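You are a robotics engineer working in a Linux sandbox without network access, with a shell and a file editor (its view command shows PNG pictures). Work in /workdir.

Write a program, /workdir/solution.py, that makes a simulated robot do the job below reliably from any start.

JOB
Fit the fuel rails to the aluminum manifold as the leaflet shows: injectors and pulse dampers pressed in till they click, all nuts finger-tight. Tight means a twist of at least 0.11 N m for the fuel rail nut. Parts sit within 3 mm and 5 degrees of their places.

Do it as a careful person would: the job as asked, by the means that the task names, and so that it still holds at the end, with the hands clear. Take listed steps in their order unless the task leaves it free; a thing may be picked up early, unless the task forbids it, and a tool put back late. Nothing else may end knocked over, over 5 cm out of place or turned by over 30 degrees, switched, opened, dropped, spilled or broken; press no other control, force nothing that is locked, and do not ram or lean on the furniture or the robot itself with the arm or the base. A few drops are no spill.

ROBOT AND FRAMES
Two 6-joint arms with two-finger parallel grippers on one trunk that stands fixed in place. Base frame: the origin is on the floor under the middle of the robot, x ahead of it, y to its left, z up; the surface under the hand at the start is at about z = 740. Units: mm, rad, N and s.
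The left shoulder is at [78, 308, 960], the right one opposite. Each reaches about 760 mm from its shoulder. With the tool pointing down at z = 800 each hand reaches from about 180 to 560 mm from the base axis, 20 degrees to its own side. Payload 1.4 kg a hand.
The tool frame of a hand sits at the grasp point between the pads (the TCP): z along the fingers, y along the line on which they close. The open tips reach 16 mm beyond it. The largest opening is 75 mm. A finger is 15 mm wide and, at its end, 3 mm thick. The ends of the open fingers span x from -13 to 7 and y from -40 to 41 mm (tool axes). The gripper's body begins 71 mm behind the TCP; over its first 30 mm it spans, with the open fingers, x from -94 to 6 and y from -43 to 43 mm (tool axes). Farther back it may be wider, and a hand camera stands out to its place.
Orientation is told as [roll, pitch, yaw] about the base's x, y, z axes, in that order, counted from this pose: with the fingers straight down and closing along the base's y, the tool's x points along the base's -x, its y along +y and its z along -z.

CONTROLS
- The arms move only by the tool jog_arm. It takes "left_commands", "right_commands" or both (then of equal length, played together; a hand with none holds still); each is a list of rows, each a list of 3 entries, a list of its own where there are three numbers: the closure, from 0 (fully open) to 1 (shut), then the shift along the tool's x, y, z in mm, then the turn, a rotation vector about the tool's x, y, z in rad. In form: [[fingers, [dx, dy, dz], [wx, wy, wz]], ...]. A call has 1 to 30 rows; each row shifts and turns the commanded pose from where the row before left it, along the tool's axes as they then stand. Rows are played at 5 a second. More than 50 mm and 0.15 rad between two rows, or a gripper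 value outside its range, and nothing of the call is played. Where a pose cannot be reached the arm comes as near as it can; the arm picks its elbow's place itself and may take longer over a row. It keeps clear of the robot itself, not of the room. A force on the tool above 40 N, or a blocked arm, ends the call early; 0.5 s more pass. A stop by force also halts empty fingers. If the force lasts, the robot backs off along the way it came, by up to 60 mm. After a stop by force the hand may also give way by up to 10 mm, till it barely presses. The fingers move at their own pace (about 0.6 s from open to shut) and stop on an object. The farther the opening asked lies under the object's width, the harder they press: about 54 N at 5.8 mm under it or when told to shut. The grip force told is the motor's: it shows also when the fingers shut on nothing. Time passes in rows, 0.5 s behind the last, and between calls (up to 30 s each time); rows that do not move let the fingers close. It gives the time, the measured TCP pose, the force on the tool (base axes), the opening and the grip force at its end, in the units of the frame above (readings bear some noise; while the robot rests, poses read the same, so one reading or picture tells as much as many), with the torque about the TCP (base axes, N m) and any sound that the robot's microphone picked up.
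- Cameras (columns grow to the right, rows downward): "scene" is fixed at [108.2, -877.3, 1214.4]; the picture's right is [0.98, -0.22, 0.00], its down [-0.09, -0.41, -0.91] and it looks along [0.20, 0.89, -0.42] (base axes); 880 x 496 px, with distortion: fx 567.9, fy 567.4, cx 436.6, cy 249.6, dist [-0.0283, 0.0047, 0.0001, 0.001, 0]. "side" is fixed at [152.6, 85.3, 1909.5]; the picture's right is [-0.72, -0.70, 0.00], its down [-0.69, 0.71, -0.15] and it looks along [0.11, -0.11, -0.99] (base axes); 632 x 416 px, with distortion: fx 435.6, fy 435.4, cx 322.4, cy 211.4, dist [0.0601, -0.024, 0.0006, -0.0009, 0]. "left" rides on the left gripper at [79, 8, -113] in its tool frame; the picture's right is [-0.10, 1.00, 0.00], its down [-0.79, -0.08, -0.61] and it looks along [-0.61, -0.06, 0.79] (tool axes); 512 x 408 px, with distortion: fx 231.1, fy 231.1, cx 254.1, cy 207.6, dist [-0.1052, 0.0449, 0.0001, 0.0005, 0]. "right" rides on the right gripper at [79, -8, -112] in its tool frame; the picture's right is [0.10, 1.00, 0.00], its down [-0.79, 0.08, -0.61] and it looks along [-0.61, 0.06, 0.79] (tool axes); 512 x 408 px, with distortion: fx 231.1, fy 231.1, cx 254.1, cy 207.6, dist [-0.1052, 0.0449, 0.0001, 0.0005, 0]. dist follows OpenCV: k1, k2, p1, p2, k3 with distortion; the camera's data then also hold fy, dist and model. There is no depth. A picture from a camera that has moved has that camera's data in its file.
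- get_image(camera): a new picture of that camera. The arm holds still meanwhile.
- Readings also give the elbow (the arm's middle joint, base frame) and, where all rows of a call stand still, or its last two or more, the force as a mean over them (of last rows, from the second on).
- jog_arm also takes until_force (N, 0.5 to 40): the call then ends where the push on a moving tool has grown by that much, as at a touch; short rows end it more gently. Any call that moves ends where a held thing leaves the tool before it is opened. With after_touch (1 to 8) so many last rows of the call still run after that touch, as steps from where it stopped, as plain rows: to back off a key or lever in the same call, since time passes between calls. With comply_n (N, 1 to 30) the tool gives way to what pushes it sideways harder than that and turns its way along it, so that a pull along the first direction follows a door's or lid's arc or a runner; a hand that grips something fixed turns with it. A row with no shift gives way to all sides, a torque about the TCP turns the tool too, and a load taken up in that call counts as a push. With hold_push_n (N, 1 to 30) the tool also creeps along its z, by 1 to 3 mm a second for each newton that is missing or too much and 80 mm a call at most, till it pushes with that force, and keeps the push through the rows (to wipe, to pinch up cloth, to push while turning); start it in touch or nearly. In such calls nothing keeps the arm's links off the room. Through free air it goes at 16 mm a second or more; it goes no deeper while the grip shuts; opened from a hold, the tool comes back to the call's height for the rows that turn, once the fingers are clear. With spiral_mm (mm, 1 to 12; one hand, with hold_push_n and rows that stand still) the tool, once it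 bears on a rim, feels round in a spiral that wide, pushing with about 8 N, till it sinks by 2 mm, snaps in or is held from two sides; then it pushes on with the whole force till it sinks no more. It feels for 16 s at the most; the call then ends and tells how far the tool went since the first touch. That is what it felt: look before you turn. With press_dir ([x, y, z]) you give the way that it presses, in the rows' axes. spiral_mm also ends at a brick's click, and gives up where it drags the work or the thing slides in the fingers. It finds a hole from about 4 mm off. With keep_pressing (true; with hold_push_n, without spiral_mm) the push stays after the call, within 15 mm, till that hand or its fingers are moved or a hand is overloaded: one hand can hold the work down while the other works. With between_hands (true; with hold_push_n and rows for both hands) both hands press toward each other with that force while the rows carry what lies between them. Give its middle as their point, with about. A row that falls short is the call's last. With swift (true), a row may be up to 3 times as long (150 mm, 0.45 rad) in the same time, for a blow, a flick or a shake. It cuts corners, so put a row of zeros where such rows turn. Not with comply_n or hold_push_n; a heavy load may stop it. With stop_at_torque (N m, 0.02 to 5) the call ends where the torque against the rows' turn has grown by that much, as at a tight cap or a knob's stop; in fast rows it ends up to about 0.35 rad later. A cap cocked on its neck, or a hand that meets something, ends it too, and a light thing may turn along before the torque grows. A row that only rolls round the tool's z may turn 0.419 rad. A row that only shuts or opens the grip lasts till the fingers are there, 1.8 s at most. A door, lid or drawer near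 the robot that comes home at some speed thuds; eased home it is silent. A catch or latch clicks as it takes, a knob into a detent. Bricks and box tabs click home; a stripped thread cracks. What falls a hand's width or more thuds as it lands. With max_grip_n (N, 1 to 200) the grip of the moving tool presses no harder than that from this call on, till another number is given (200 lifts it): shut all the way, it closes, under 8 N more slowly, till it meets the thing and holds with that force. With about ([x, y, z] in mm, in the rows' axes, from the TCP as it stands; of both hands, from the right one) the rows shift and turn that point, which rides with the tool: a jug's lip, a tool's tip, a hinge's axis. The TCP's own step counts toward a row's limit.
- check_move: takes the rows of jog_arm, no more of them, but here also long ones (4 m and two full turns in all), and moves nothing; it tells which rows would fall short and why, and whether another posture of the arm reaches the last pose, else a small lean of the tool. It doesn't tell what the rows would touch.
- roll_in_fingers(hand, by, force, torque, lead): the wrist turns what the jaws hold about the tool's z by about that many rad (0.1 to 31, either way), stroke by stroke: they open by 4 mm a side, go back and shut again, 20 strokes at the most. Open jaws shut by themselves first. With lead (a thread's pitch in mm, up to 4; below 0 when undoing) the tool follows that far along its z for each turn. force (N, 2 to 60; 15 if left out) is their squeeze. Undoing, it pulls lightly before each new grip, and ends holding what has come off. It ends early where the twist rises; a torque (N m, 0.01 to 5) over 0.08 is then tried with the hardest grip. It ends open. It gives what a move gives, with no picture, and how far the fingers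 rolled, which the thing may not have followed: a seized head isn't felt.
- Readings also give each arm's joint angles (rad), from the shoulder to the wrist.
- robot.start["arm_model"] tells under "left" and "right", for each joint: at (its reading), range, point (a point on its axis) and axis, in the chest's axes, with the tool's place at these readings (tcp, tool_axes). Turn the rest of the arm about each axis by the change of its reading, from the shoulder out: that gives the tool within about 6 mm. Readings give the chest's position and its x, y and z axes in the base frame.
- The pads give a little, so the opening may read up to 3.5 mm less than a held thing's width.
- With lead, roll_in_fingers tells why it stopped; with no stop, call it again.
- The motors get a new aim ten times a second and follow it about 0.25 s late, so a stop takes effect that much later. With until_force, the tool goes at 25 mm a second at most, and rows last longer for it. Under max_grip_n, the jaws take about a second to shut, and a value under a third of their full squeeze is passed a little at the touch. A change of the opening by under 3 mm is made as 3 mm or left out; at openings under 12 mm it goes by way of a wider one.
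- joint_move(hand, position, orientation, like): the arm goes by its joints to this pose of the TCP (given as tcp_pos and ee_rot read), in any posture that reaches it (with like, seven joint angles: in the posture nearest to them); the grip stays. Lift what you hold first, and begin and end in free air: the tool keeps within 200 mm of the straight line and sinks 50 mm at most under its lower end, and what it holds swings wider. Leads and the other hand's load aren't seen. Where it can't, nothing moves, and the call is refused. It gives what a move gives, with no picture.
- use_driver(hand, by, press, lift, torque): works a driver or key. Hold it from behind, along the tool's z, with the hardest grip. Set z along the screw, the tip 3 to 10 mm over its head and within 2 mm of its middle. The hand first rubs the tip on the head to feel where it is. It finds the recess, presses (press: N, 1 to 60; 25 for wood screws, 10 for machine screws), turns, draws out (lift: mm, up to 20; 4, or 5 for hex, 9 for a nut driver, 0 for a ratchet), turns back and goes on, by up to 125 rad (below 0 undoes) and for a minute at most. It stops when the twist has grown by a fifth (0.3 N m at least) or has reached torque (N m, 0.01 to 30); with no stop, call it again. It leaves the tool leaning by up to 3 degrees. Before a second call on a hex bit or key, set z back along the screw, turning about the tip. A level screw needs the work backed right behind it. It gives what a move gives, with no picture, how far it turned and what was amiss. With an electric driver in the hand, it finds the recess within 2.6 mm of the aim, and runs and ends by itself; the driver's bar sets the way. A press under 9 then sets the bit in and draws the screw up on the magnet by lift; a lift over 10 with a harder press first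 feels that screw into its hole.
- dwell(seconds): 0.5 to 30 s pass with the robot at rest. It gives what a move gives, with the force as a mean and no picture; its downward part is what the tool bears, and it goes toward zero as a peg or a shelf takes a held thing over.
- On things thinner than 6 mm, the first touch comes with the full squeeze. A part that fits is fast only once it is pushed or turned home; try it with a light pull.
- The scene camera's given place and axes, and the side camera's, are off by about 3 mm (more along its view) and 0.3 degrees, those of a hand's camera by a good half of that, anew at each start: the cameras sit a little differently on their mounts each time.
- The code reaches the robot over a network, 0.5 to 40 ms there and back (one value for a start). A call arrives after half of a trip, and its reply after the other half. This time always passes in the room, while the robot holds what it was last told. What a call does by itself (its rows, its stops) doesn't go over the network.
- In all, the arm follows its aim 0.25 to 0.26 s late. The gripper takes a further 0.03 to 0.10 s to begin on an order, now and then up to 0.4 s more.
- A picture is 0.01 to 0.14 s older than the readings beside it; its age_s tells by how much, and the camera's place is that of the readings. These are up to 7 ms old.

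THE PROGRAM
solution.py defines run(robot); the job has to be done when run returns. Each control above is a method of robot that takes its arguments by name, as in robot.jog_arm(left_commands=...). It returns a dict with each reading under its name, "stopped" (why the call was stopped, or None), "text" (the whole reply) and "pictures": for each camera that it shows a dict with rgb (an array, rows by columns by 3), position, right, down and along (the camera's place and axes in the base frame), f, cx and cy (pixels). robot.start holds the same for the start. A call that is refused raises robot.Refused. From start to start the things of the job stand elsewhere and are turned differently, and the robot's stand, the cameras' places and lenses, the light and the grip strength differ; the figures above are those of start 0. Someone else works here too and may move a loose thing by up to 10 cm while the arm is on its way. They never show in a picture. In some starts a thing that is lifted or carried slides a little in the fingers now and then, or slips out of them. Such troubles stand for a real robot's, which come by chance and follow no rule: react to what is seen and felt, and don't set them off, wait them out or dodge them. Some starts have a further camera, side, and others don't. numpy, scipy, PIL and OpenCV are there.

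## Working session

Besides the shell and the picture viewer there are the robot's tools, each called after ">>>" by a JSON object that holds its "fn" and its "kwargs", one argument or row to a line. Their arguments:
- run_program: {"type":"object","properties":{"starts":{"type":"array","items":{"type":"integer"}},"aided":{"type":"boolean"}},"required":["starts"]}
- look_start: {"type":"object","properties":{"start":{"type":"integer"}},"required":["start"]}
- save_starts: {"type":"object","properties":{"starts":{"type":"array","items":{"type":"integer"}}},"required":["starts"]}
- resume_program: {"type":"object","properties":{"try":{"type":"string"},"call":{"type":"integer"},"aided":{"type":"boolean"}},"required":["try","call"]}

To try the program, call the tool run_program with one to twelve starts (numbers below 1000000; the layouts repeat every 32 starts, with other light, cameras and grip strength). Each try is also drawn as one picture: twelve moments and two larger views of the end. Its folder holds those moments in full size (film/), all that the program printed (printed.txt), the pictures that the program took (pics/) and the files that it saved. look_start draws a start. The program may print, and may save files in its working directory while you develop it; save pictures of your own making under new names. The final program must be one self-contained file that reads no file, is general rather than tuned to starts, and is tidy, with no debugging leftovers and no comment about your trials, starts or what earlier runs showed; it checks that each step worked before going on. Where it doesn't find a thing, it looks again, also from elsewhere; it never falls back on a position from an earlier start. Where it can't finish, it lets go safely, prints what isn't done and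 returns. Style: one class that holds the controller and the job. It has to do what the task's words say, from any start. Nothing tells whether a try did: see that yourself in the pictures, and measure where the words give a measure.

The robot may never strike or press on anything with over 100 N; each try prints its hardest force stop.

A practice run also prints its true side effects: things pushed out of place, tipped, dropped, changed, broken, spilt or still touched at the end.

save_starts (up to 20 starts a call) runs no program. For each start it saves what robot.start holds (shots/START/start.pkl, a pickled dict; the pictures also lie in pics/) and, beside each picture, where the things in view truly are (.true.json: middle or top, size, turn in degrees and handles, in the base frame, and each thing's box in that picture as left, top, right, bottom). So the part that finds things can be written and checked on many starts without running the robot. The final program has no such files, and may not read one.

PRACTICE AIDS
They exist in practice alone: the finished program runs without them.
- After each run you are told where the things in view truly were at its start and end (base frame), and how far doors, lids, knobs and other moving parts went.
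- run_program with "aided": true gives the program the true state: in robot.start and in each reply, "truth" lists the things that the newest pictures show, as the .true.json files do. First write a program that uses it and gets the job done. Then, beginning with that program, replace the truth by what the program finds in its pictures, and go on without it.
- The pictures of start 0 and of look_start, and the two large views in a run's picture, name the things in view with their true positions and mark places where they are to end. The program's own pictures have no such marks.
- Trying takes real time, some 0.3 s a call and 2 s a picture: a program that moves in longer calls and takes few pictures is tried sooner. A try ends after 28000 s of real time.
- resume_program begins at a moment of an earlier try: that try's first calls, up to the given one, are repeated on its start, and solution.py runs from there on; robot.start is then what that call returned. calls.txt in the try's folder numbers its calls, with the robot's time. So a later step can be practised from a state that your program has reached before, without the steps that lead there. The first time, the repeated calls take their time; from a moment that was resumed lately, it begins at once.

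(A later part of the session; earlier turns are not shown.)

```bash
cd /workdir; wc -l src/*.py; cat src/a_geometry.py src/b_arm.py
```

```text
   197 src/a_geometry.py
   199 src/b_arm.py
   173 src/c_vision.py
   195 src/d_parts.py
   244 src/e_finder.py
   154 src/f_plan.py
   499 src/g_job.py
   236 src/h_hand.py
    27 src/z_dev.py
  1924 total
"""Fits the fuel rails to the manifold in the order of the leaflet."""
import itertools
from types import SimpleNamespace as Record

import cv2
import numpy as np
from scipy.sparse.csgraph import dijkstra
from scipy.spatial import ConvexHull
from scipy.spatial.transform import Rotation

# ---------------------------------------------------------------------------
# Rigid motions: poses are 4 x 4 matrices, in mm and rad
# ---------------------------------------------------------------------------

X, Y, Z = np.eye(3)


def unit(v):
    v = np.asarray(v, float)
    return v / np.maximum(np.linalg.norm(v, axis=-1, keepdims=True), 1e-12)


def pose(axes=np.eye(3), at=(0, 0, 0)):
    T = np.eye(4)
    T[:3, :3], T[:3, 3] = axes, at
    return T


def shift(*at):
    return pose(at=at if len(at) == 3 else at[0])


def turn(vector, about=(0, 0, 0)):
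    """The rotation by a rotation vector about a point."""
    R = cv2.Rodrigues(np.asarray(vector, float))[0]
    return pose(R, about - R @ about)


def turn_of(T):
    return Rotation.from_matrix(T[:3, :3]).as_rotvec()


def inverse(T):
    return pose(T[:3, :3].T, -T[:3, :3].T @ T[:3, 3])


def apply(T, points):
    return np.asarray(points, float) @ T[:3, :3].T + T[:3, 3]


def apply_all(poses, points):
    """The points under each of an array of poses."""
    return points @ np.swapaxes(poses[..., :3, :3], -1, -2) + poses[..., None, :3, 3]


def nudged(T, step):
    """T shifted by step[:3] and turned about its origin by step[3:], in outer axes."""
    return shift(step[:3]) @ turn(step[3:], T[:3, 3]) @ T


def difference(A, B):
    """The step that nudges B onto A."""
    return np.r_[A[:3, 3] - B[:3, 3], turn_of(A @ inverse(B))]


def angle_between(a, b):
    return np.arccos(np.clip(unit(a) @ unit(b), -1, 1))


def swing(a, b, about=(0, 0, 0)):
    """The shortest rotation that takes direction a to direction b."""
    axis = np.cross(a, b)
    if np.linalg.norm(axis) < 1e-9:
        axis = np.cross(a, X if abs(unit(a)[0]) < 0.9 else Y)
    return turn(unit(axis) * angle_between(a, b), about)


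def wrap(angle):
    return (angle + np.pi) % (2 * np.pi) - np.pi


def heading(v):
    return np.arctan2(v[1], v[0])


# ---------------------------------------------------------------------------
# Bodies: unions of painted convex solids, used for seeing and for keeping clear
# ---------------------------------------------------------------------------

PAINTS = {
    "wood": (160, 122, 82), "alloy": (120, 120, 124), "hole": (28, 26, 26),
    "black": (42, 40, 42), "teal": (35, 125, 125), "steel": (160, 152, 150),
    "red": (150, 30, 30), "brass": (150, 110, 28), "seal": (110, 45, 30),
    "robot": (48, 46, 46), "paper": (190, 180, 175),
}
PAINT = {name: index for index, name in enumerate(PAINTS)}


def solid(paint, points):
    """The convex hull of points, with its planes and the edges between them."""
    hull = ConvexHull(np.asarray(points, float))
    _, first, face = np.unique(hull.equations.round(4) + 0.0, axis=0, return_index=True, return_inverse=True)
    edges = {}
    for i, (corners, others) in enumerate(zip(hull.simplices, hull.neighbors)):
        for k, j in enumerate(others):
            if i < j and face[i] != face[j]:
                edges[tuple(np.delete(corners, k))] = hull.equations[[i, j], :3]
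    corners = hull.points[hull.vertices]
    middle = (corners.min(0) + corners.max(0)) / 2
    return Record(paint=PAINT[paint], corners=corners, planes=hull.equations[first], middle=middle,
                  radius=np.linalg.norm(corners - middle, axis=1).max(),
                  edges=hull.points[list(edges)], normals=np.array(list(edges.values())))


def lathe(paint, profile, place=np.eye(4), sides=24):
    """A round solid from a convex profile of (height, radius) pairs."""
    a = 2 * np.pi * np.arange(sides) / sides
    return solid(paint, apply(place, np.vstack([np.c_[r * np.cos(a), r * np.sin(a), np.full(sides, z)]
                                                for z, r in profile])))


def rod(paint, radius, low, high, place=np.eye(4), sides=24):
    return lathe(paint, [(low, radius), (high, radius)], place, sides)


def slab(paint, half_x, half_y, low, high, corner=0.0, place=np.eye(4)):
    """A box whose upright edges are rounded."""
    arc = [(np.cos(a), np.sin(a)) for a in np.linspace(0, np.pi / 2, 5 if corner else 1)]
    return solid(paint, apply(place, [(sx * (half_x - corner + corner * c), sy * (half_y - corner + corner * s), z)
                                      for sx in (-1, 1) for sy in (-1, 1) for c, s in arc for z in (low, high)]))


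def body(solids, spacing=2.0):
    """Solids joined, with points spread along their edges."""
    points, tangents, normals, owners, lengths = [], [], [], [], []
    for index, s in enumerate(solids):
        for (a, b), pair in zip(s.edges, s.normals):
            length = np.linalg.norm(b - a)
            count = max(int(length / spacing + 0.7), int(length > 0.6))
            for k in range(count):
                points.append(a + (b - a) * (k + 0.5) / count)
                tangents.append((b - a) / length)
                normals.append(pair)
                owners.append(index)
                lengths.append(length / count)
    corners = np.vstack([s.corners for s in solids])
    middle = (corners.min(0) + corners.max(0)) / 2
    return Record(solids=solids, points=np.array(points), tangents=np.array(tangents), normals=np.array(normals),
                  owners=np.array(owners), paints=np.array([solids[i].paint for i in owners]), lengths=np.array(lengths),
                  middles=np.array([s.middle for s in solids]), radii=np.array([s.radius for s in solids]),
                  corners=corners, middle=middle, radius=np.linalg.norm(corners - middle, axis=1).max())


def cast(origin, directions, scene):
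    """Distance, paint, scene index and surface normal of what each ray meets first; the bare bench is index -1."""
    depth = np.full(len(directions), np.inf)
    paint = np.full(len(directions), PAINT["wood"])
    owner = np.full(len(directions), -1)
    normal = np.tile(Z, (len(directions), 1))
    for index, (shape, T) in enumerate(scene):
        eye = apply(inverse(T), origin)
        rays = directions @ T[:3, :3]
        to_body = shape.middle - eye
        near = np.flatnonzero(to_body @ to_body - np.maximum(rays @ to_body, 0) ** 2 < shape.radius ** 2)
        if not len(near):
            continue
        to_solids = shape.middles - eye
        crossing = (to_solids ** 2).sum(1) - np.maximum(rays[near] @ to_solids.T, 0) ** 2 < shape.radii ** 2
        for k in np.flatnonzero(crossing.any(0)):
            s, rows = shape.solids[k], near[crossing[:, k]]
            slope = rays[rows] @ s.planes[:, :3].T + 1e-12
            reach = -(s.planes[:, :3] @ eye + s.planes[:, 3]) / slope
            entries = np.where(slope < 0, reach, -np.inf)
            enter, leave = entries.max(1), np.where(slope > 0, reach, np.inf).min(1)
            hit = (enter < leave) & (enter > 0) & (enter < depth[rows])
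            rows = rows[hit]
            depth[rows], paint[rows], owner[rows] = enter[hit], s.paint, index
            normal[rows] = s.planes[entries[hit].argmax(1), :3] @ T[:3, :3].T
    return depth, paint, owner, normal


def clearance(points, scene, horizon=40.0):
    """A lower bound of each point's distance from the scene, capped at the horizon."""
    gap = np.full(len(points), horizon)
    for shape, T in scene:
        near = np.flatnonzero(((points - apply(T, shape.middle)) ** 2).sum(1) < (shape.radius + horizon) ** 2)
        if not len(near):
            continue
        local = apply(inverse(T), points[near])
        apart = (local ** 2).sum(1)[:, None] - 2 * local @ shape.middles.T + (shape.middles ** 2).sum(1)
        close = apart < (shape.radii + horizon) ** 2
        for k in np.flatnonzero(close.any(0)):
            planes, rows = shape.solids[k].planes, close[:, k]
            distance = (local[rows] @ planes[:, :3].T + planes[:, 3]).max(1)
            gap[near[rows]] = np.minimum(gap[near[rows]], distance)
    return gap



# ---------------------------------------------------------------------------
# The arms: their geometry, the errors of their readings, and the room they take
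# ---------------------------------------------------------------------------

SIDES = {"left": 1, "right": -1}
JOINTS = [(2, (0, 0, 0)), (1, (20, 0, 0)), (1, (0, 0, 264)), (1, (245, 0, 60)), (0, (0, 0, -74)), (2, (0, 0, 0))]
FINGERS_DOWN = pose(np.diag([-1.0, 1.0, -1.0]))
FLANGE = shift(-44, 0, -166.3) @ FINGERS_DOWN
LOWEST = np.array([-2.4, -1.2, -1.1, -3.0, -1.5, -2.03])
HIGHEST = np.array([2.4, 2.0, 1.4, -0.06, 1.5, 2.03])
STRAIGHT = 1.33  # how far back the elbow turns till the arm is straight
MASSES = [(1, 1.2, (0, 0, 132)), (2, 1.0, (122, 0, 30)), (3, 0.45, (0, 0, -44)), (6, 0.9, (-40, 0, -105))]
JOINT_STIFFNESS = np.array([80.0, 80.0, 80.0, 20.0, 10.0, 5.0])
JOINT_DELAY = np.array([0.06, 0.06, 0.06, 0.15, 0.18, 0.2])
DEAD_BAND = np.array([0.0065, 0.0065, 0.007, 0.01, 0.01, 0.01])
WIDEST = 75.0
TRUNK_GUARD = 1.0
BENCH = 740.0

# How far each unknown of an arm may be off: base, joint zeros, sag per N m, play, and the camera's mount.
ARM_SPREAD = np.r_[20, 20, 10, 0.02, 0.02, 0.002, np.full(6, 0.06), 1e-5, 0.001, 0.001, 0.01, 0.01, 1e-5,
                   np.full(6, 0.002), np.full(3, 1.2), np.full(3, 0.003)]
USUAL_ERRORS = np.r_[np.zeros(13), 0.0009, 0.0009, 0.009, 0.009, np.zeros(13)]


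def spin(axis, angles):
    """Rotations about one coordinate axis, for any array of angles."""
    T = np.tile(np.eye(4), np.shape(angles) + (1, 1))
    i, j = (axis + 1) % 3, (axis + 2) % 3
    T[..., i, i] = T[..., j, j] = np.cos(angles)
    T[..., j, i] = np.sin(angles)
    T[..., i, j] = -T[..., j, i]
    return T


def shoulder(side):
    return np.array([60.0, 300.0 * side, 960.0])


def frames(side, angles):
    """The frames of the six joints and of the tool, for any array of joint angles."""
    T, chain = shift(shoulder(side)), []
    for k, (axis, offset) in enumerate(JOINTS):
        T = T @ shift(offset) @ spin(axis, angles[..., k])
        chain.append(T)
    return np.stack(chain + [T @ FLANGE], -3)


def forward(side, angles):
    return frames(side, angles)[..., 6, :, :]


def backward(side, T):
    """The joint angles for any array of tool poses; NaN where out of reach."""
    wrist = T @ inverse(FLANGE)
    x, y, z = np.moveaxis(wrist[..., :3, 3] - shoulder(side), -1, 0)
    pan = np.arctan2(y, x)
    M = spin(2, -pan) @ wrist
    pitch = np.arctan2(M[..., 0, 2], M[..., 2, 2])
    out, up = np.hypot(x, y) - 20 + 74 * np.sin(pitch), z + 74 * np.cos(pitch)
    span = np.hypot(out, up)
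    cosine = (264 ** 2 + span ** 2 - 245 ** 2 - 60 ** 2) / (2 * 264 * span)
    lift = np.arctan2(out, up) - np.arccos(np.where(np.abs(cosine) < 1, cosine, np.nan))
    slope = np.arctan2(60, 245) - np.arctan2(up - 264 * np.cos(lift), out - 264 * np.sin(lift))
    return np.stack([pan, lift, slope - lift, pitch - slope, -np.arcsin(np.clip(M[..., 1, 2], -1, 1)),
                     np.arctan2(M[..., 1, 0], M[..., 1, 1])], -1)


def slack(arm, angles):
    """The least distance of any joint from its limits, as read and as it truly stands; negative where out of reach.

    An offset that folds the wrist in leaves the elbow straighter and the wrist nearer its stop than they read.
    """
    fold = max(arm.errors[9], 0.0)
    true = angles + arm.errors[6:12]
    true[..., 2] -= 0.8 * fold
    true[..., 3] += 0.42 * fold / np.maximum(np.sin(angles[..., 2] + STRAIGHT), 0.1)
    room = np.minimum(np.minimum(angles, true) - LOWEST, HIGHEST - np.maximum(angles, true))
    return np.nan_to_num(room.min(-1), nan=-1.0)


def joint_axes(chain):
    return np.stack([chain[..., k, :3, axis] for k, (axis, _) in enumerate(JOINTS)], -2)


def torques(chain, point, force):
    """The joints' torques, in N m, from a force at a point."""
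    return (joint_axes(chain) * np.cross(point[..., None, :] - chain[..., :6, :3, 3], force)).sum(-1) / 1000


def weight_torques(side, angles):
    chain = frames(side, angles)
    return sum(torques(chain, (chain[..., link, :3, :] @ np.r_[place, 1]), -9.81 * mass * Z) * (np.arange(6) <= link)
               for link, mass, place in MASSES)


def joint_lag(arm, angles, ways, load=0.0):
    """How far the joints trail their commands as they move in these ways, with further torques to bear."""
    weight = weight_torques(arm.side, angles)
    friction = arm.friction + 0.16 * np.abs(weight - load) / JOINT_STIFFNESS
    return arm.droop + (load - 0.03 * weight) / JOINT_STIFFNESS + ways * friction


def true_base(arm, errors):
    return shift(errors[:3]) @ turn(errors[3:6], shoulder(arm.side))


def true_frames(arm, angles, pull=0.0, errors=None):
    """Where the arm truly is at these readings; pull is each motor's way of pulling, from -1 to 1."""
    errors = arm.errors if errors is None else errors
    bend = errors[6:12] + errors[12:18] * weight_torques(arm.side, angles) + errors[18:24] * pull
    return true_base(arm, errors) @ frames(arm.side, angles + bend)


def true_mount(arm, errors=None):
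    return nudged(arm.mount, (arm.errors if errors is None else errors)[24:])


def readings_for(arm, T, sag=True):
    """The readings at which the tool truly has these poses."""
    angles = backward(arm.side, inverse(true_base(arm, arm.errors)) @ T) - arm.errors[6:12]
    return angles - arm.errors[12:18] * weight_torques(arm.side, angles) if sag else angles


def usual_mount(side):
    right, along = unit([-0.0975 * side, 0.9952, 0]), unit([-0.6091, -0.0597 * side, 0.7909])
    down = unit(np.cross(along, right))
    return pose(np.array([right, down, np.cross(right, down)]).T, (78.96, 7.67 * side, -112.27))


def tool_at(point, yaw=0.0, lean=0.0, roll=0.0):
    """A tool pose that leans its fingers out along a heading and is rolled about them."""
    return shift(point) @ spin(2, yaw) @ spin(1, -np.asarray(lean)) @ spin(2, roll) @ FINGERS_DOWN


# A finger's sections from its tip back: z, front x, back x and thickness, in the tool's axes.
FINGER = np.array([(14.7, 6.6, -5.0, 2.8), (-4, 7.1, -20.0, 5.3), (-22, 7.7, -31.6, 10.2),
                   (-44, 8.3, -52.0, 18.9), (-58, 8.7, -76.0, 21.0), (-71, 9.1, -90.0, 20.0)])
PALM = body([slab("robot", 51, 43, -92, -68, place=shift(-39, 0, 0)), rod("robot", 29, -200, -90, shift(-44, 0, 0))], 8)
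FINGER_SHAPES = [body([solid("robot", [(x, side * y, z) for z, *xs, thick in pair for x in xs for y in (0, thick)])
                       for pair in zip(FINGER, FINGER[1:])]) for side in (-1, 1)]


def hand_scene(T, opening):
    return [(PALM, T)] + [(shape, T @ shift(0, side * opening / 2, 0)) for side, shape in zip((-1, 1), FINGER_SHAPES)]


def finger_balls():
    """Balls (x, y, z, radius) that fill the finger on the +y side, from its face outward."""
    balls = []
    for z in (13.3, 9, 4, -2, -9, -17, -27, -39, -52, -64):
        front, back, thick = (np.interp(-z, -FINGER[:, 0], FINGER[:, k]) for k in (1, 2, 3))
        count = int((front - back - thick) / (thick + 1.5)) + 2
        balls += [(x, thick / 2, z, thick / 2) for x in np.linspace(back + 0.6 * thick, front - thick / 2, count)]
    return np.array(balls + [(x, 1.5, 14.6, 1.5) for x in (-5, 5)] + [(-84, 10, -63, 11)])


FINGER_BALLS = finger_balls()
HAND_BALLS = np.vstack([FINGER_BALLS * [1, -1, 1, 1], FINGER_BALLS,
                        [(x, y, -80, 15) for x in np.linspace(-79, 0, 4) for y in np.linspace(-31, 31, 4)],
                        [(-44, 0, z, 33) for z in (-110, -140, -170)],
                        [(x, x / 10, -128 + x / 9, 10) for x in (0, 20, 40, 60)], [(83, 8, -119, 20)]])
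BALL_TRAVEL = np.sign(HAND_BALLS[:, 1]) * (np.arange(len(HAND_BALLS)) < 2 * len(FINGER_BALLS)) / 2
LINK_BALLS = [(1, (0, 0, z), 45) for z in (150, 210, 264)] + [
    (2, (x, 0, 60), 40) for x in (20, 75, 130, 185, 245)] + [(3, (0, 0, -40), 42), (3, (0, 0, -74), 42)]
LINK_SHAPES = [(1, body([rod("robot", 45, -30, 300, sides=8)], 99)),
               (2, body([rod("robot", 42, -30, 285, shift(0, 0, 55) @ turn(Y * np.pi / 2), 8)], 99)),
               (3, body([rod("robot", 45, -110, 30, sides=8)], 99)),
               (6, body([slab("robot", 52, 20, -145, -98, place=shift(52, 0, 0))], 99))]
TRUNK = body([slab("robot", 121, 432, 794, 857, place=shift(42, 0, 0)), rod("robot", 40, 857, 1900, shift(-53, 0, 0), 8),
              *[rod("robot", 48, 857, 990, shift(60, y, 0), 12) for y in (-300, 300)]], 99)


def arm_balls(side, chain, opening, load=np.zeros((0, 4))):
    """Centres and radii of the balls of an arm and its load, for any array of postures.

    The radii hold a margin that grows with the distance from the fingertips.
    """
    hand = (HAND_BALLS[:, :3] + np.multiply.outer(np.multiply.outer(opening, BALL_TRAVEL), Y)) * [1, side, 1]
    axes, origin = np.swapaxes(chain[..., 6, :3, :3], -1, -2), chain[..., 6, None, :3, 3]
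    centres = [hand @ axes + origin, load[:, :3] @ axes + origin]
    centres += [(chain[..., link, :3, :] @ np.r_[place, 1])[..., None, :] for link, place, _ in LINK_BALLS]
    margin = 0.045 * np.maximum(np.linalg.norm(HAND_BALLS[:, :3], axis=1) - 15, 0)
    return np.concatenate(centres, -2), np.r_[HAND_BALLS[:, 3] + margin, load[:, 3], [r for _, _, r in LINK_BALLS]]


def room_for(arm, angles, scene, opening, load=np.zeros((0, 4)), horizon=30.0):
    """The least clearance of an arm from a scene, from the bench and from the trunk, in each of these postures."""
    centres, radii = arm_balls(arm.side, true_frames(arm, angles), opening, load)
    gaps = centres[..., 2] - BENCH - radii
    for group in (radii < 12, radii >= 12):
        points = centres[..., group, :]
        gap = clearance(points.reshape(-1, 3), scene, horizon + radii[group].max()).reshape(points.shape[:-1])
        gaps[..., group] = np.minimum(gaps[..., group], gap - radii[group])
    told = arm_balls(arm.side, frames(arm.side, angles), opening, load)[0]
    guard = clearance(told.reshape(-1, 3), [(TRUNK, np.eye(4))], 90).reshape(gaps.shape) - radii - TRUNK_GUARD
    return np.minimum(np.minimum(gaps, guard).min(-1), horizon)
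```

```bash
cd /workdir; cat src/g_job.py
```

```text
# ---------------------------------------------------------------------------
# The controller and the job
# ---------------------------------------------------------------------------

SAFE_HEIGHT = 105.0
GAZE = unit([-0.33, 0.0, 0.94])
FINEST = np.array([0.0004, 0.0005, 0.0006, 0.001, 0.0015, 0.004])


def in_reach_steps(start, poses):
    """The poses, with others put between wherever a step is too long for one row."""
    steps = [start]
    for T in poses:
        last, step = steps[-1], difference(T, steps[-1])
        count = int(max(np.linalg.norm(step[:3]) / 49, np.linalg.norm(step[3:]) / 0.148)) + 1
        steps += [nudged(last, step * k / count) for k in range(1, count + 1)]
    return steps[1:]


class Job:
    """Drives both arms and does the steps of the leaflet."""

    def __init__(self, robot):
        self.robot = robot
        self.random = np.random.default_rng(0)
        self.arms = [Record(name=name, side=side, mount=usual_mount(side), errors=USUAL_ERRORS.copy(),
                            expected=USUAL_ERRORS.copy(), mount_spread=ARM_SPREAD[24:], sightings=[], closure=0.0,
                            droop=np.zeros(6), friction=DEAD_BAND.copy(), held=None, doubt=45.0)
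                     for name, side in SIDES.items()]
        self.kinds = part_kinds()
        self.seats = seats()
        self.manifold = None
        self.fixtures = []
        self.boards = []
        self.parts = []
        self.read(robot.start)
        for arm in self.arms:
            arm.command = arm.tool
            arm.bias = view_of(robot.start["pictures"][arm.name]).pose[:3, 3] - (arm.tool @ arm.mount)[:3, 3]

    # ----- Moving -----

    def read(self, reply):
        self.reply = reply
        for arm in self.arms:
            if arm.name + "_tcp_pos" in reply:
                axes = Rotation.from_euler("xyz", reply[arm.name + "_ee_rot"]).as_matrix()
                arm.tool = pose(axes, reply[arm.name + "_tcp_pos"]) @ FINGERS_DOWN
                arm.angles = backward(arm.side, arm.tool)
                arm.force = np.array(reply[arm.name + "_force"])
                arm.moment = np.array(reply[arm.name + "_moment"])
                arm.opening = reply[arm.name + "_gripper_width"]

    def pull(self, arm):
        return np.nan_to_num(np.tanh((backward(arm.side, arm.command) - arm.angles) / 0.002))

    def posture(self, arm):
        return true_frames(arm, arm.angles, self.pull(arm))

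    def tool(self, arm):
        return self.posture(arm)[6]

    def play(self, arm, commands, **options):
        """Plays commanded poses as rows; gives whether all were played."""
        for first in range(0, len(commands), 30):
            rows = []
            for T in commands[first:first + 30]:
                step = inverse(arm.command) @ T
                move, twist = step[:3, 3].round(1), turn_of(step).round(4)
                rows.append([arm.closure, move.tolist(), twist.tolist()])
                arm.command = arm.command @ shift(move) @ turn(twist)
            self.read(self.robot.jog_arm(**{arm.name + "_commands": rows}, **options))
            if self.reply["stopped"] or "out of reach" in self.reply["text"]:
                log("STOPPED")
                self.anchor(arm)
                return False
        return True

    def anchor(self, arm):
        """Makes the commanded pose known again."""
        T = arm.tool
        try:
            self.read(self.robot.joint_move(hand=arm.name, position=T[:3, 3].tolist(), orientation=Rotation.from_matrix(
                (T @ FINGERS_DOWN)[:3, :3]).as_euler("xyz").tolist()))
        except self.robot.Refused as refusal:
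            log("anchor refused", refusal)
        arm.command = T

    def follow(self, arm, path, speed=1.0, rest=1, push=0.0, **options):
        """Runs along joint readings with eased ends, leading the joints by their friction and their delay.

        With push, the tool bears down on what it touches with that force.
        """
        path = np.vstack([arm.angles, path])
        effort = np.maximum(np.linalg.norm(np.diff(forward(arm.side, path)[:, :3, 3], axis=0), axis=1) / 44,
                            np.linalg.norm(np.diff(path, axis=0), axis=1) / 0.15)
        along = np.r_[0, np.cumsum(effort + 1e-9)]
        count = int(along[-1] / speed) + 1
        while True:
            pace = np.minimum(np.minimum(np.arange(1, count + 1), np.arange(count, 0, -1)), 3.0)
            share = np.r_[0, np.cumsum(pace) / pace.sum(), np.ones(rest)]
            angles = np.stack([np.interp(share * along[-1], along, column) for column in path.T], 1)
            steps, ways = np.diff(angles, axis=0), [np.zeros(6)]
            for step in steps:
                ways.append(np.where(np.abs(step) > 1e-4, np.sign(step), ways[-1]))
            chain = frames(arm.side, angles[1:])
            lead = joint_lag(arm, angles[1:], np.array(ways[1:]), torques(chain, chain[:, 6, :3, 3], -push * Z))
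            ahead = np.vstack([steps[1:], np.zeros(6)])
            lead += 5 * JOINT_DELAY * np.sign(steps) * np.minimum(np.abs(steps), np.abs(ahead)) * (steps * ahead > 0)
            commands = forward(arm.side, angles[1:] + lead)
            if len(in_reach_steps(commands[0], commands[1:])) < len(commands):
                break
            count += 1 + count // 12
        arm.ways = ways[-1]
        return self.play(arm, in_reach_steps(arm.command, commands), **options)

    def learn_lag(self, arm, before):
        """After a move through free air, takes what the joints trail by as their droop and friction."""
        trail = np.nan_to_num(backward(arm.side, arm.command) - arm.angles)
        miss = np.clip(trail - joint_lag(arm, arm.angles, arm.ways), -0.008, 0.008)
        miss *= (arm.angles - before) * arm.ways > 0.0015
        arm.droop = arm.droop + 0.15 * miss
        arm.friction = np.clip(arm.friction + 0.07 * arm.ways * miss, 0.3 * DEAD_BAND, 2 * DEAD_BAND)

    def readings_along(self, arm, targets):
        """Joint readings along straight lines from the tool's true pose through the targets."""
        poses = [self.tool(arm)]
        for target in targets:
            start, step = poses[-1], difference(target, poses[-1])
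            count = int(np.linalg.norm(step[:3]) / 8 + np.linalg.norm(step[3:]) / 0.05) + 1
            poses += [nudged(start, step * k / count) for k in range(1, count + 1)]
        angles = readings_for(arm, np.array(poses))
        still = np.abs(angles - angles[0]).max(0) < FINEST
        return np.where(still, arm.angles, arm.angles + angles[1:] - angles[0]
                        + arm.errors[18:24] * (self.pull(arm) - np.sign(angles[-1] - angles[-2])))

    def glide(self, arm, *targets, speed=0.3, rest=1, **options):
        """Moves the tool along straight lines through these poses."""
        path = self.readings_along(arm, targets)
        return bool((slack(arm, path) > -0.025).all()) and self.follow(arm, path, speed, rest, **options)

    def settle(self, arm, target, back, tolerance=0.7, point=(0, 0, 0), tries=6):
        """Comes to a pose through free air from a step back, again and again till a point of the tool is near enough."""
        aim = np.zeros(3)
        for attempt in range(tries):
            if not self.glide(arm, shift(aim + back) @ target, shift(aim) @ target):
                return np.inf
            self.learn_lag(arm, readings_for(arm, shift(aim + back) @ target))
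            miss = apply(target, point) - apply(self.tool(arm), point)
            off = np.linalg.norm(miss - 0.5 * unit(back) * (unit(back) @ miss))
            if off < tolerance * (1 + 0.12 * attempt):
                break
            aim = np.clip(aim + 0.5 * miss, -3, 3)
        log("      settle", attempt + 1, miss)
        return off

    def bear(self, arm, goals, forces, point=(0, 0, 0), **options):
        """Row by row, commands the tool to stand at the goals and push with the forces at one of its points."""
        angles = readings_for(arm, np.array(goals))
        chain = frames(arm.side, angles)
        load = torques(chain, chain[:, 6, :3] @ np.r_[point, 1], np.array(forces, float)[:, None])
        commands = forward(arm.side, angles + arm.errors[12:18] * load + joint_lag(arm, angles, 0.0, load))
        return self.play(arm, in_reach_steps(arm.command, commands), **options)

    def grip(self, arm, opening, **options):
        arm.closure = float(np.clip(1 - opening / WIDEST, 0, 1))
        return self.play(arm, [arm.command] * 2, **options)

    def scene(self, arm=None, without=()):
        """All that stands about, for an arm that has to keep clear of it."""
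        things = [(TRUNK, np.eye(4)), (MANIFOLD, self.manifold), *self.fixtures]
        things += [(board.shape, T) for board, T in self.boards]
        things += [(part.kind.shape, part.pose) for part in self.parts
                   if not any(part is other for other in (*without, *(a.held for a in self.arms)))]
        return things + (self.shapes_of(self.other(arm)) if arm else [])

    def other(self, arm):
        return self.arms[arm is self.arms[0]]

    def shapes_of(self, arm):
        chain = self.posture(arm)
        return hand_scene(chain[6], arm.opening) + [(shape, chain[k]) for k, shape in LINK_SHAPES]

    def room(self, arm, angles, scene):
        """The least clearance of an arm, with what it holds, in each of these postures."""
        load = np.zeros((0, 4))
        if arm.held:
            balls = arm.held.kind.balls
            load = np.c_[apply(inverse(arm.grasp), balls[:, :3]), balls[:, 3]]
        return room_for(arm, angles, scene, max(arm.opening, WIDEST * (1 - arm.closure)), load)

    def route(self, arm, goal):
        """A path of joint readings to the goal that keeps clear of everything, or None."""
        scene, start = self.scene(arm), arm.angles
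        wanted = min(arm.doubt + 10, 28)
        ends = np.minimum(self.room(arm, np.array([start, goal]), scene) - 1, wanted)
        points = forward(arm.side, np.array([start, goal]))[:, :3, 3]

        def leg(a, b):
            return np.linspace(a, b, int(np.abs((b - a) * [500, 500, 400, 240, 180, 100]).sum() / 22) + 2)[1:]

        def clear(a, b):
            path = leg(a, b)
            apart = np.linalg.norm(forward(arm.side, path)[:, None, :3, 3] - points, axis=2)
            apart += 60 * np.linalg.norm(path[:, None] - [start, goal], axis=2)
            high = forward(arm.side, path)[:, 2, 3] >= np.minimum((points[:, 2] - 12 + 0.5 * apart).min(1), BENCH + SAFE_HEIGHT)
            return high.all() and (self.room(arm, path, scene) >= np.minimum((ends + 0.12 * apart).min(1), wanted)).all()

        def lifted(angles):
            T = forward(arm.side, angles)
            inward = unit((shoulder(arm.side) - T[:3, 3]) * [1, 1, 0]) * np.sign(angles[1])
            tries = backward(arm.side, np.array([shift(up * Z + back * inward) @ T for up in (70, 150) for back in (0, 50)]))
            return list(tries[slack(arm, tries) > 0])

        nodes = [start, goal, *lifted(start), *lifted(goal)]
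        known = {}
        for _ in range(4):
            apart = np.linalg.norm((np.array(nodes)[:, None] - nodes) * [2, 2, 2, 1, 1, 1], axis=2) + 0.3
            while True:
                for (i, j), free in known.items():
                    apart[i, j] = apart[j, i] = apart[i, j] if free else 0
                before = dijkstra(apart, indices=1, return_predecessors=True)[1]
                if before[0] < 0:
                    break
                order = [0]
                while order[-1] != 1:
                    order.append(before[order[-1]])
                for i, j in zip(order, order[1:]):
                    if not known.setdefault((i, j), (i, j) in known or clear(nodes[i], nodes[j])):
                        break
                else:
                    return np.vstack([leg(nodes[i], nodes[j]) for i, j in zip(order, order[1:])])
            share = self.random.uniform(-0.1, 1.1, (60, 1))
            tries = start + share * (goal - start) + self.random.normal([0, -0.35, 0, 0, 0, 0], 0.35, (60, 6))
            tries = tries[slack(arm, tries) > 0]
            nodes += list(tries[self.room(arm, tries, scene) > wanted][:7])
        return None

    def travel(self, arm, goal):
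        """Goes to joint readings through free air; gives whether it got there."""
        path = self.route(arm, goal)
        if path is None:
            log("no route", arm.name, goal)
        if path is None or not self.follow(arm, path, rest=2):
            return False
        self.learn_lag(arm, path[max(len(path) - 4, 0)])
        return True

    def park(self, arm):
        goal = np.array([0.9 * arm.side, -0.1, 0.35, -0.5, 0, 0])
        return np.abs(arm.angles - goal).max() < 0.1 or self.travel(arm, goal)

    # ----- Looking -----

    def look(self, arm):
        """A picture from the hand, placed by what is known of the arm's errors."""
        for _ in range(4):
            view = view_of(self.robot.get_image(camera=arm.name)["pictures"][arm.name])
            drift = view.pose[:3, 3] - (arm.tool @ usual_mount(arm.side))[:3, 3] - arm.bias
            if np.linalg.norm(drift) < 0.7:
                arm.bias += 0.3 * drift
                break
            log("   drift", drift)
            self.play(arm, [arm.command])
        view.arm, view.angles, view.pull = arm, arm.angles, self.pull(arm)
        view.wood = wood_tint(view)
        view.opening = arm.opening
        self.placed(view)
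        view.own = [(shape, inverse(view.pose) @ T) for shape, T in
                    hand_scene(self.tool(arm), arm.opening) + self.shapes_of(self.other(arm))]
        keep(view)
        return view

    def placed(self, view):
        view.pose = true_frames(view.arm, view.angles, view.pull)[6] @ true_mount(view.arm)
        return view

    def viewpoints(self, arm, point, distances, count=400, without=(), lowest=SAFE_HEIGHT):
        """Random clear postures in which the hand's camera has the point in plain sight."""
        draw = self.random.uniform
        T = tool_at((0, 0, 0), heading(point - shoulder(arm.side)) + draw(-1, 1, count), draw(-0.4, 0.9, count),
                    draw(-1.8, 1.8, count))
        T[:, :3, 3] = point - (T[:, :3, :3] @ (arm.mount[:3, 3] + GAZE * draw(*distances, (count, 1)))[..., None])[..., 0]
        angles = readings_for(arm, T)
        able = (slack(arm, angles) > 0.08) & (angles[:, 2] > -0.85) & (T[:, 2, 3] > BENCH + lowest)
        rays = (T[able] @ arm.mount)[:, :3, 3] - point
        angles = angles[able][cast(point, unit(rays), self.scene(without=without))[0] > np.linalg.norm(rays, axis=1)]
        return angles[self.room(arm, angles, self.scene()) > min(arm.doubt + 10, 29)] if len(angles) else angles

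    def find_manifold(self):
        """The manifold's pose from the fixed cameras, else from the hands'."""
        views = [view_of(picture) for name, picture in self.robot.start["pictures"].items() if name not in SIDES]
        prior = stiffness([20, 20, 0.1], [1e-3, 1e-3, 0.1])
        fits = [fit([view], MANIFOLD, spot_manifold(view), prior, reaches=(4, 3, 2, 2)) for view in views]
        best = max(fits, key=lambda found: found.score)
        log("manifold", best.scores, best.pose[:3, 3], heading(best.pose[:3, 0]))
        self.manifold = levelled(best.pose)
        self.fixtures = [(wedge(420), self.manifold @ shift(140, 0, 0))]
        return views

    def fit_mount(self, arm):
        """Finds how the camera sits on its mount from the open fingertips in its picture."""
        view = view_of(self.robot.start["pictures"][arm.name])
        view.pose, view.size = arm.mount, np.array([view.size[0], 262])
        tips = body([solid("robot", apply(T, s.corners)) for shape, T in hand_scene(np.eye(4), arm.opening)[1:]
                     for s in shape.solids])
        prior = pivoted(np.diag(ARM_SPREAD[24:] ** -2.0), arm.mount[:3, 3])
        found = fit([view], tips, np.eye(4), prior, [(PALM, np.eye(4))], reaches=(5, 4, 3, 2, 2))
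        log("mount", found.score, difference(inverse(found.pose) @ arm.mount, arm.mount))
        if found.score > 0.4:
            arm.mount = inverse(found.pose) @ arm.mount
            arm.mount_spread = np.r_[0.3, 0.2, 0.3, 0.002, 0.002, 0.002]

    def sight_manifold(self, view):
        """Fits the manifold in a hand's picture and adds that to the arm's sightings."""
        arm, best = view.arm, None
        for attempt in range(12 if arm.doubt > 10 else 2):
            guess = nudged(self.manifold, np.r_[self.random.normal(0, arm.doubt / 3 * (attempt > 0), 3), 0, 0, 0])
            found = fit([view], MANIFOLD, guess, stiffness(arm.doubt, arm.doubt / 500), most=400,
                        reaches=(20, 14, 10, 8, 5, 3) if arm.doubt > 10 or attempt else (6, 4))
            found = fit([view], MANIFOLD, found.pose, stiffness(20, 0.1), reaches=(3, 2, 2), most=1000)
            best = found if best is None or found.score > best.score else best
            if best.score > 0.55:
                break
        log("sight", arm.name, attempt, round(best.score, 2), round(best.count), difference(best.pose, self.manifold) * [1, 1, 1, 57, 57, 57])
        if best.score < 0.45 or best.count < 80:
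            return False
        spread = np.linalg.inv(best.seen + stiffness(20, 0.1)) + np.linalg.inv(stiffness(0.3, 0.001))
        arm.sightings.append(Record(angles=view.angles, pull=view.pull, seen=inverse(view.pose) @ best.pose,
                                    root=np.linalg.cholesky(np.linalg.inv(spread)).T))
        misses = refine_arm(arm, self.manifold, (0.01, 0.01, 1e-4))
        arm.doubt = max(3.0, 45 / len(arm.sightings) ** 1.3)
        log("   misses", misses)
        return True

    def calibrate(self, arm, count=10):
        """Learns the arm's errors from pictures of the manifold, taken in postures as unlike as can be."""
        taken, views = [], []
        for attempt in range(2 * count):
            if len(arm.sightings) >= count:
                break
            reach = (290, 340) if len(arm.sightings) < 2 else (200, 300)
            options = np.vstack([self.viewpoints(arm, apply(self.manifold, (0, y * arm.side, PORT_TOP + 1)), reach, 150)
                                 for y in (-20, 30, 80)])
            if not len(options):
                continue
            weights = np.array([3, 1.5, 1.5, 1.2, 1.2, 0.5])
            novelty = np.linalg.norm((options[:, None] - np.reshape(taken, (-1, 6))) * weights, axis=2).min(1, initial=9)
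            goal = options[np.argmax(novelty - 0.2 * np.abs(options - arm.angles).max(1))]
            taken.append(goal)
            if self.travel(arm, goal):
                views.append(self.look(arm))
                self.sight_manifold(views[-1])
        return [self.placed(view) for view in views]

    def find_leaflet(self, views):
        """Finds the standing leaflet by the foot of its sheet, and keeps the room behind it."""
        ys = np.linspace(-204, 204, 28)
        paper = [(3, y, 14) for y in ys] + [(3 + 0.58 * up, y, 14 + up) for y in (-205, 205) for up in (5, 10, 15, 20)]
        bench = [(-12, y, 0) for y in ys] + [(3 + 0.58 * up, y, 14 + up) for y in (-218, 218) for up in (0, 3, 6, 9)]
        mark, T = climb(contrast(views, "paper", paper, bench), self.manifold[None] @ shift(220, 0, 0), (45, 110, 0.1),
                        2500, (1, 0.15, 0.08, 0.04, 0.02))
        log("leaflet", mark, T[:2, 3], heading(T[:3, 0]))
        if mark > 0.12:
            self.fixtures = [(wedge(218), T)]

    def sweep(self, cells, enough):
        """Yields pictures from the hands till all but enough of these points of the bench have been in plain sight."""
        cells = cells[clearance(cells, self.scene()) > 0]
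        for arm in self.arms:
            mine, left = cells[:, 1] * arm.side >= 0, np.ones(len(cells), bool)
            while (mine & left).sum() > enough:
                todo = cells[mine & left]
                aims = todo[self.random.integers(len(todo), size=10)]
                options = np.vstack([self.viewpoints(arm, aim, (220, 330), 120) for aim in aims])
                if not len(options):
                    break
                gains = well_placed(true_frames(arm, options)[:, 6] @ arm.mount, todo).sum(1)
                gains = gains / (1 + 0.25 * np.abs(options - arm.angles).max(1))
                if gains.max() < 1 or not self.go(arm, options[gains.argmax()]):
                    break
                view = self.look(arm)
                seen = well_placed(view.pose, cells) & shown(view, cells, self.scene())
                log("sweep", arm.name, len(todo), round(gains.max()), (seen & mine & left).sum())
                yield view
                if not (seen & mine & left).any():
                    break
                left &= ~seen
            cells = cells[left]
            self.park(arm)

    def levels_at(self, point, doubt=10.0):
        """The heights of the surfaces on which something may rest near a point."""
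        for board, T in self.boards:
            within = (board.half - np.abs(apply(inverse(T), point)[:2])).min()
            if within > -doubt:
                return [BENCH + board.height] + [BENCH] * int(within < doubt)
        return [BENCH]

    def sockets(self, kind):
        """The poses in which a part of this kind stands in a hole of a board."""
        sunk = {"injector": (RACK, 7.6, COLLAR), "spacer": (TRAY, 8.7, 14.0), "damper": (TRAY, 5.5, 9.9)}
        return [T @ shift(x, y, board.height - sunk[kind.name][2]) for board, T in self.boards for x, y, r in board.holes
                if kind.name in sunk and board is sunk[kind.name][0] and r == sunk[kind.name][1]]

    def identify(self, view, patch, paint, known=()):
        """The fit of a resting part of this paint that best explains a patch, or None."""
        tries = list(known)
        for kind in self.kinds.values():
            if kind.paint == paint and patch.area < 9 * kind.area:
                rests = [resting(kind, rest, level) for rest in kind.rests for level in self.levels_at(patch.spot, 20)]
                tries += [(kind, T) for T in guesses(view, kind, patch, rests)]
                for socket in self.sockets(kind):
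                    if np.linalg.norm(project(view, apply(socket, kind.spots.mean(0))) - patch.middle) < 14 * patch.scale:
                        tries += [(kind, T) for T in guesses(view, kind, patch, [socket], 2)]
        found = best_rest(view, patch, tries, self.scene(without=self.loose()))
        if found:
            DEBUG.append((view, found.kind, found))
        return found

    def notice(self, view, reach=380.0):
        """Adds the parts that a picture shows newly or better than before, and forgets those that it shows gone."""
        mask_known(view, self.scene(without=self.loose()) + self.loads())
        near = np.array([shift(x, y, 0) for x in (-5, 0, 5) for y in (-5, 0, 5)])
        for part in self.loose():
            spots = apply(part.pose, part.kind.spots)
            if well_placed(view.pose, spots).all() and shown(view, spots, self.scene(without=[part]) + self.loads()).all():
                if showing(view, part.kind.paint, project(view, apply_all(near, spots))).mean(1).max() < 0.25:
                    log("gone", part.kind.name, part.pose[:3, 3])
                    self.forget(part)
        for kind in (self.kinds[name] for name in ("rail", "injector", "nut", "spacer")):
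            for patch in patches(view, kind, reach):
                there = [part for part in self.loose() if kind.paint in ("black", part.kind.paint)
                         and touches(view, part, patch)]
                if len(there) > 1 or there and (there[0].kind.paint != kind.paint or there[0].worth > 0.6 * patch.scale):
                    continue
                found = self.identify(view, patch, kind.paint, [(part.kind, part.pose) for part in there])
                if found and found.merit > (0.35 if kind.paint == "black" else 0.1):
                    self.enter(found, found.merit * found.visible * patch.scale, there)

    def enter(self, found, worth, same):
        """Lists a newly fitted part, unless a better sighting claims its patch or its room."""
        spots = apply(found.pose, found.kind.spots)
        same = same + [part for part in self.loose() if part.kind.paint == found.kind.paint
                       and (clearance(spots, [(part.kind.shape, part.pose)]) < 1).mean() > 0.1]
        if all(worth > part.worth for part in same):
            part = same[0] if same else Record(seat=None, mishaps=0)
            self.parts = [other for other in self.parts if not any(other is old for old in same)] + [part]
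            part.kind, part.pose, part.merit, part.worth = found.kind, found.pose, found.merit * found.visible, worth

    def loads(self):
        """What the hands hold, as part of a scene."""
        return [(arm.held.kind.shape, self.tool(arm) @ inverse(arm.grasp)) for arm in self.arms if arm.held]

    def inspect(self, part):
        """Takes a close look at a loose part from a new side; gives whether it is still listed."""
        middle = apply(part.pose, part.kind.shape.middle)
        distances = (210, 260) if part.kind.name == "rail" else (150, 200)
        for arm in sorted(self.arms, key=lambda arm: -arm.side * middle[1]):
            options = self.viewpoints(arm, middle, distances, 1200, [part], 45)
            if not arm.held and len(options):
                eyes = unit((true_frames(arm, options)[:, 6] @ arm.mount)[:, :3, 3] - middle)
                cost = 6 * np.abs(eyes[:, 2] - 0.78) + 0.4 * np.abs(options - arm.angles).max(1)
                cost += 2 * np.maximum(eyes @ getattr(part, "seen_from", 0 * Z) - 0.5, 0)
                if self.go(arm, options[cost.argmin()]):
                    part.worth, part.seen_from = min(part.worth, 0.15), eyes[cost.argmin()]
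                    self.notice(self.look(arm))
                    break
        if part.worth <= 0.15:
            self.forget(part)
        return any(part is other for other in self.parts)

    def go(self, arm, goal):
        """Travels to joint readings, first parking the other arm if it is in the way."""
        other = self.other(arm)
        alone = self.room(arm, goal[None], self.scene())[0]
        if self.room(arm, goal[None], self.scene(arm))[0] < min(alone, 25) - 0.1:
            self.park(other)
        return self.travel(arm, goal) or self.park(other) and self.travel(arm, goal)

    def survey(self):
        """Finds the boards and the loose parts."""
        views = list(self.sweep(bench_cells(), 12))
        boards = [(board, find_board(views, board, self.manifold)) for board in (RACK, TRAY)]
        self.boards = [(board, T) for board, T in boards if T is not None]
        while views:
            self.notice(views.pop())
        for part in sorted(self.loose(), key=lambda part: part.pose[1, 3]):
            if part.merit < 0.45 and any(part is other for other in self.parts):
                self.inspect(part)

    def forget(self, part):
        self.parts = [other for other in self.parts if other is not part]

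    def loose(self, kind=None):
        return [part for part in self.parts if part.seat is None and (kind is None or part.kind is kind)
                and not any(part is arm.held for arm in self.arms)]
```

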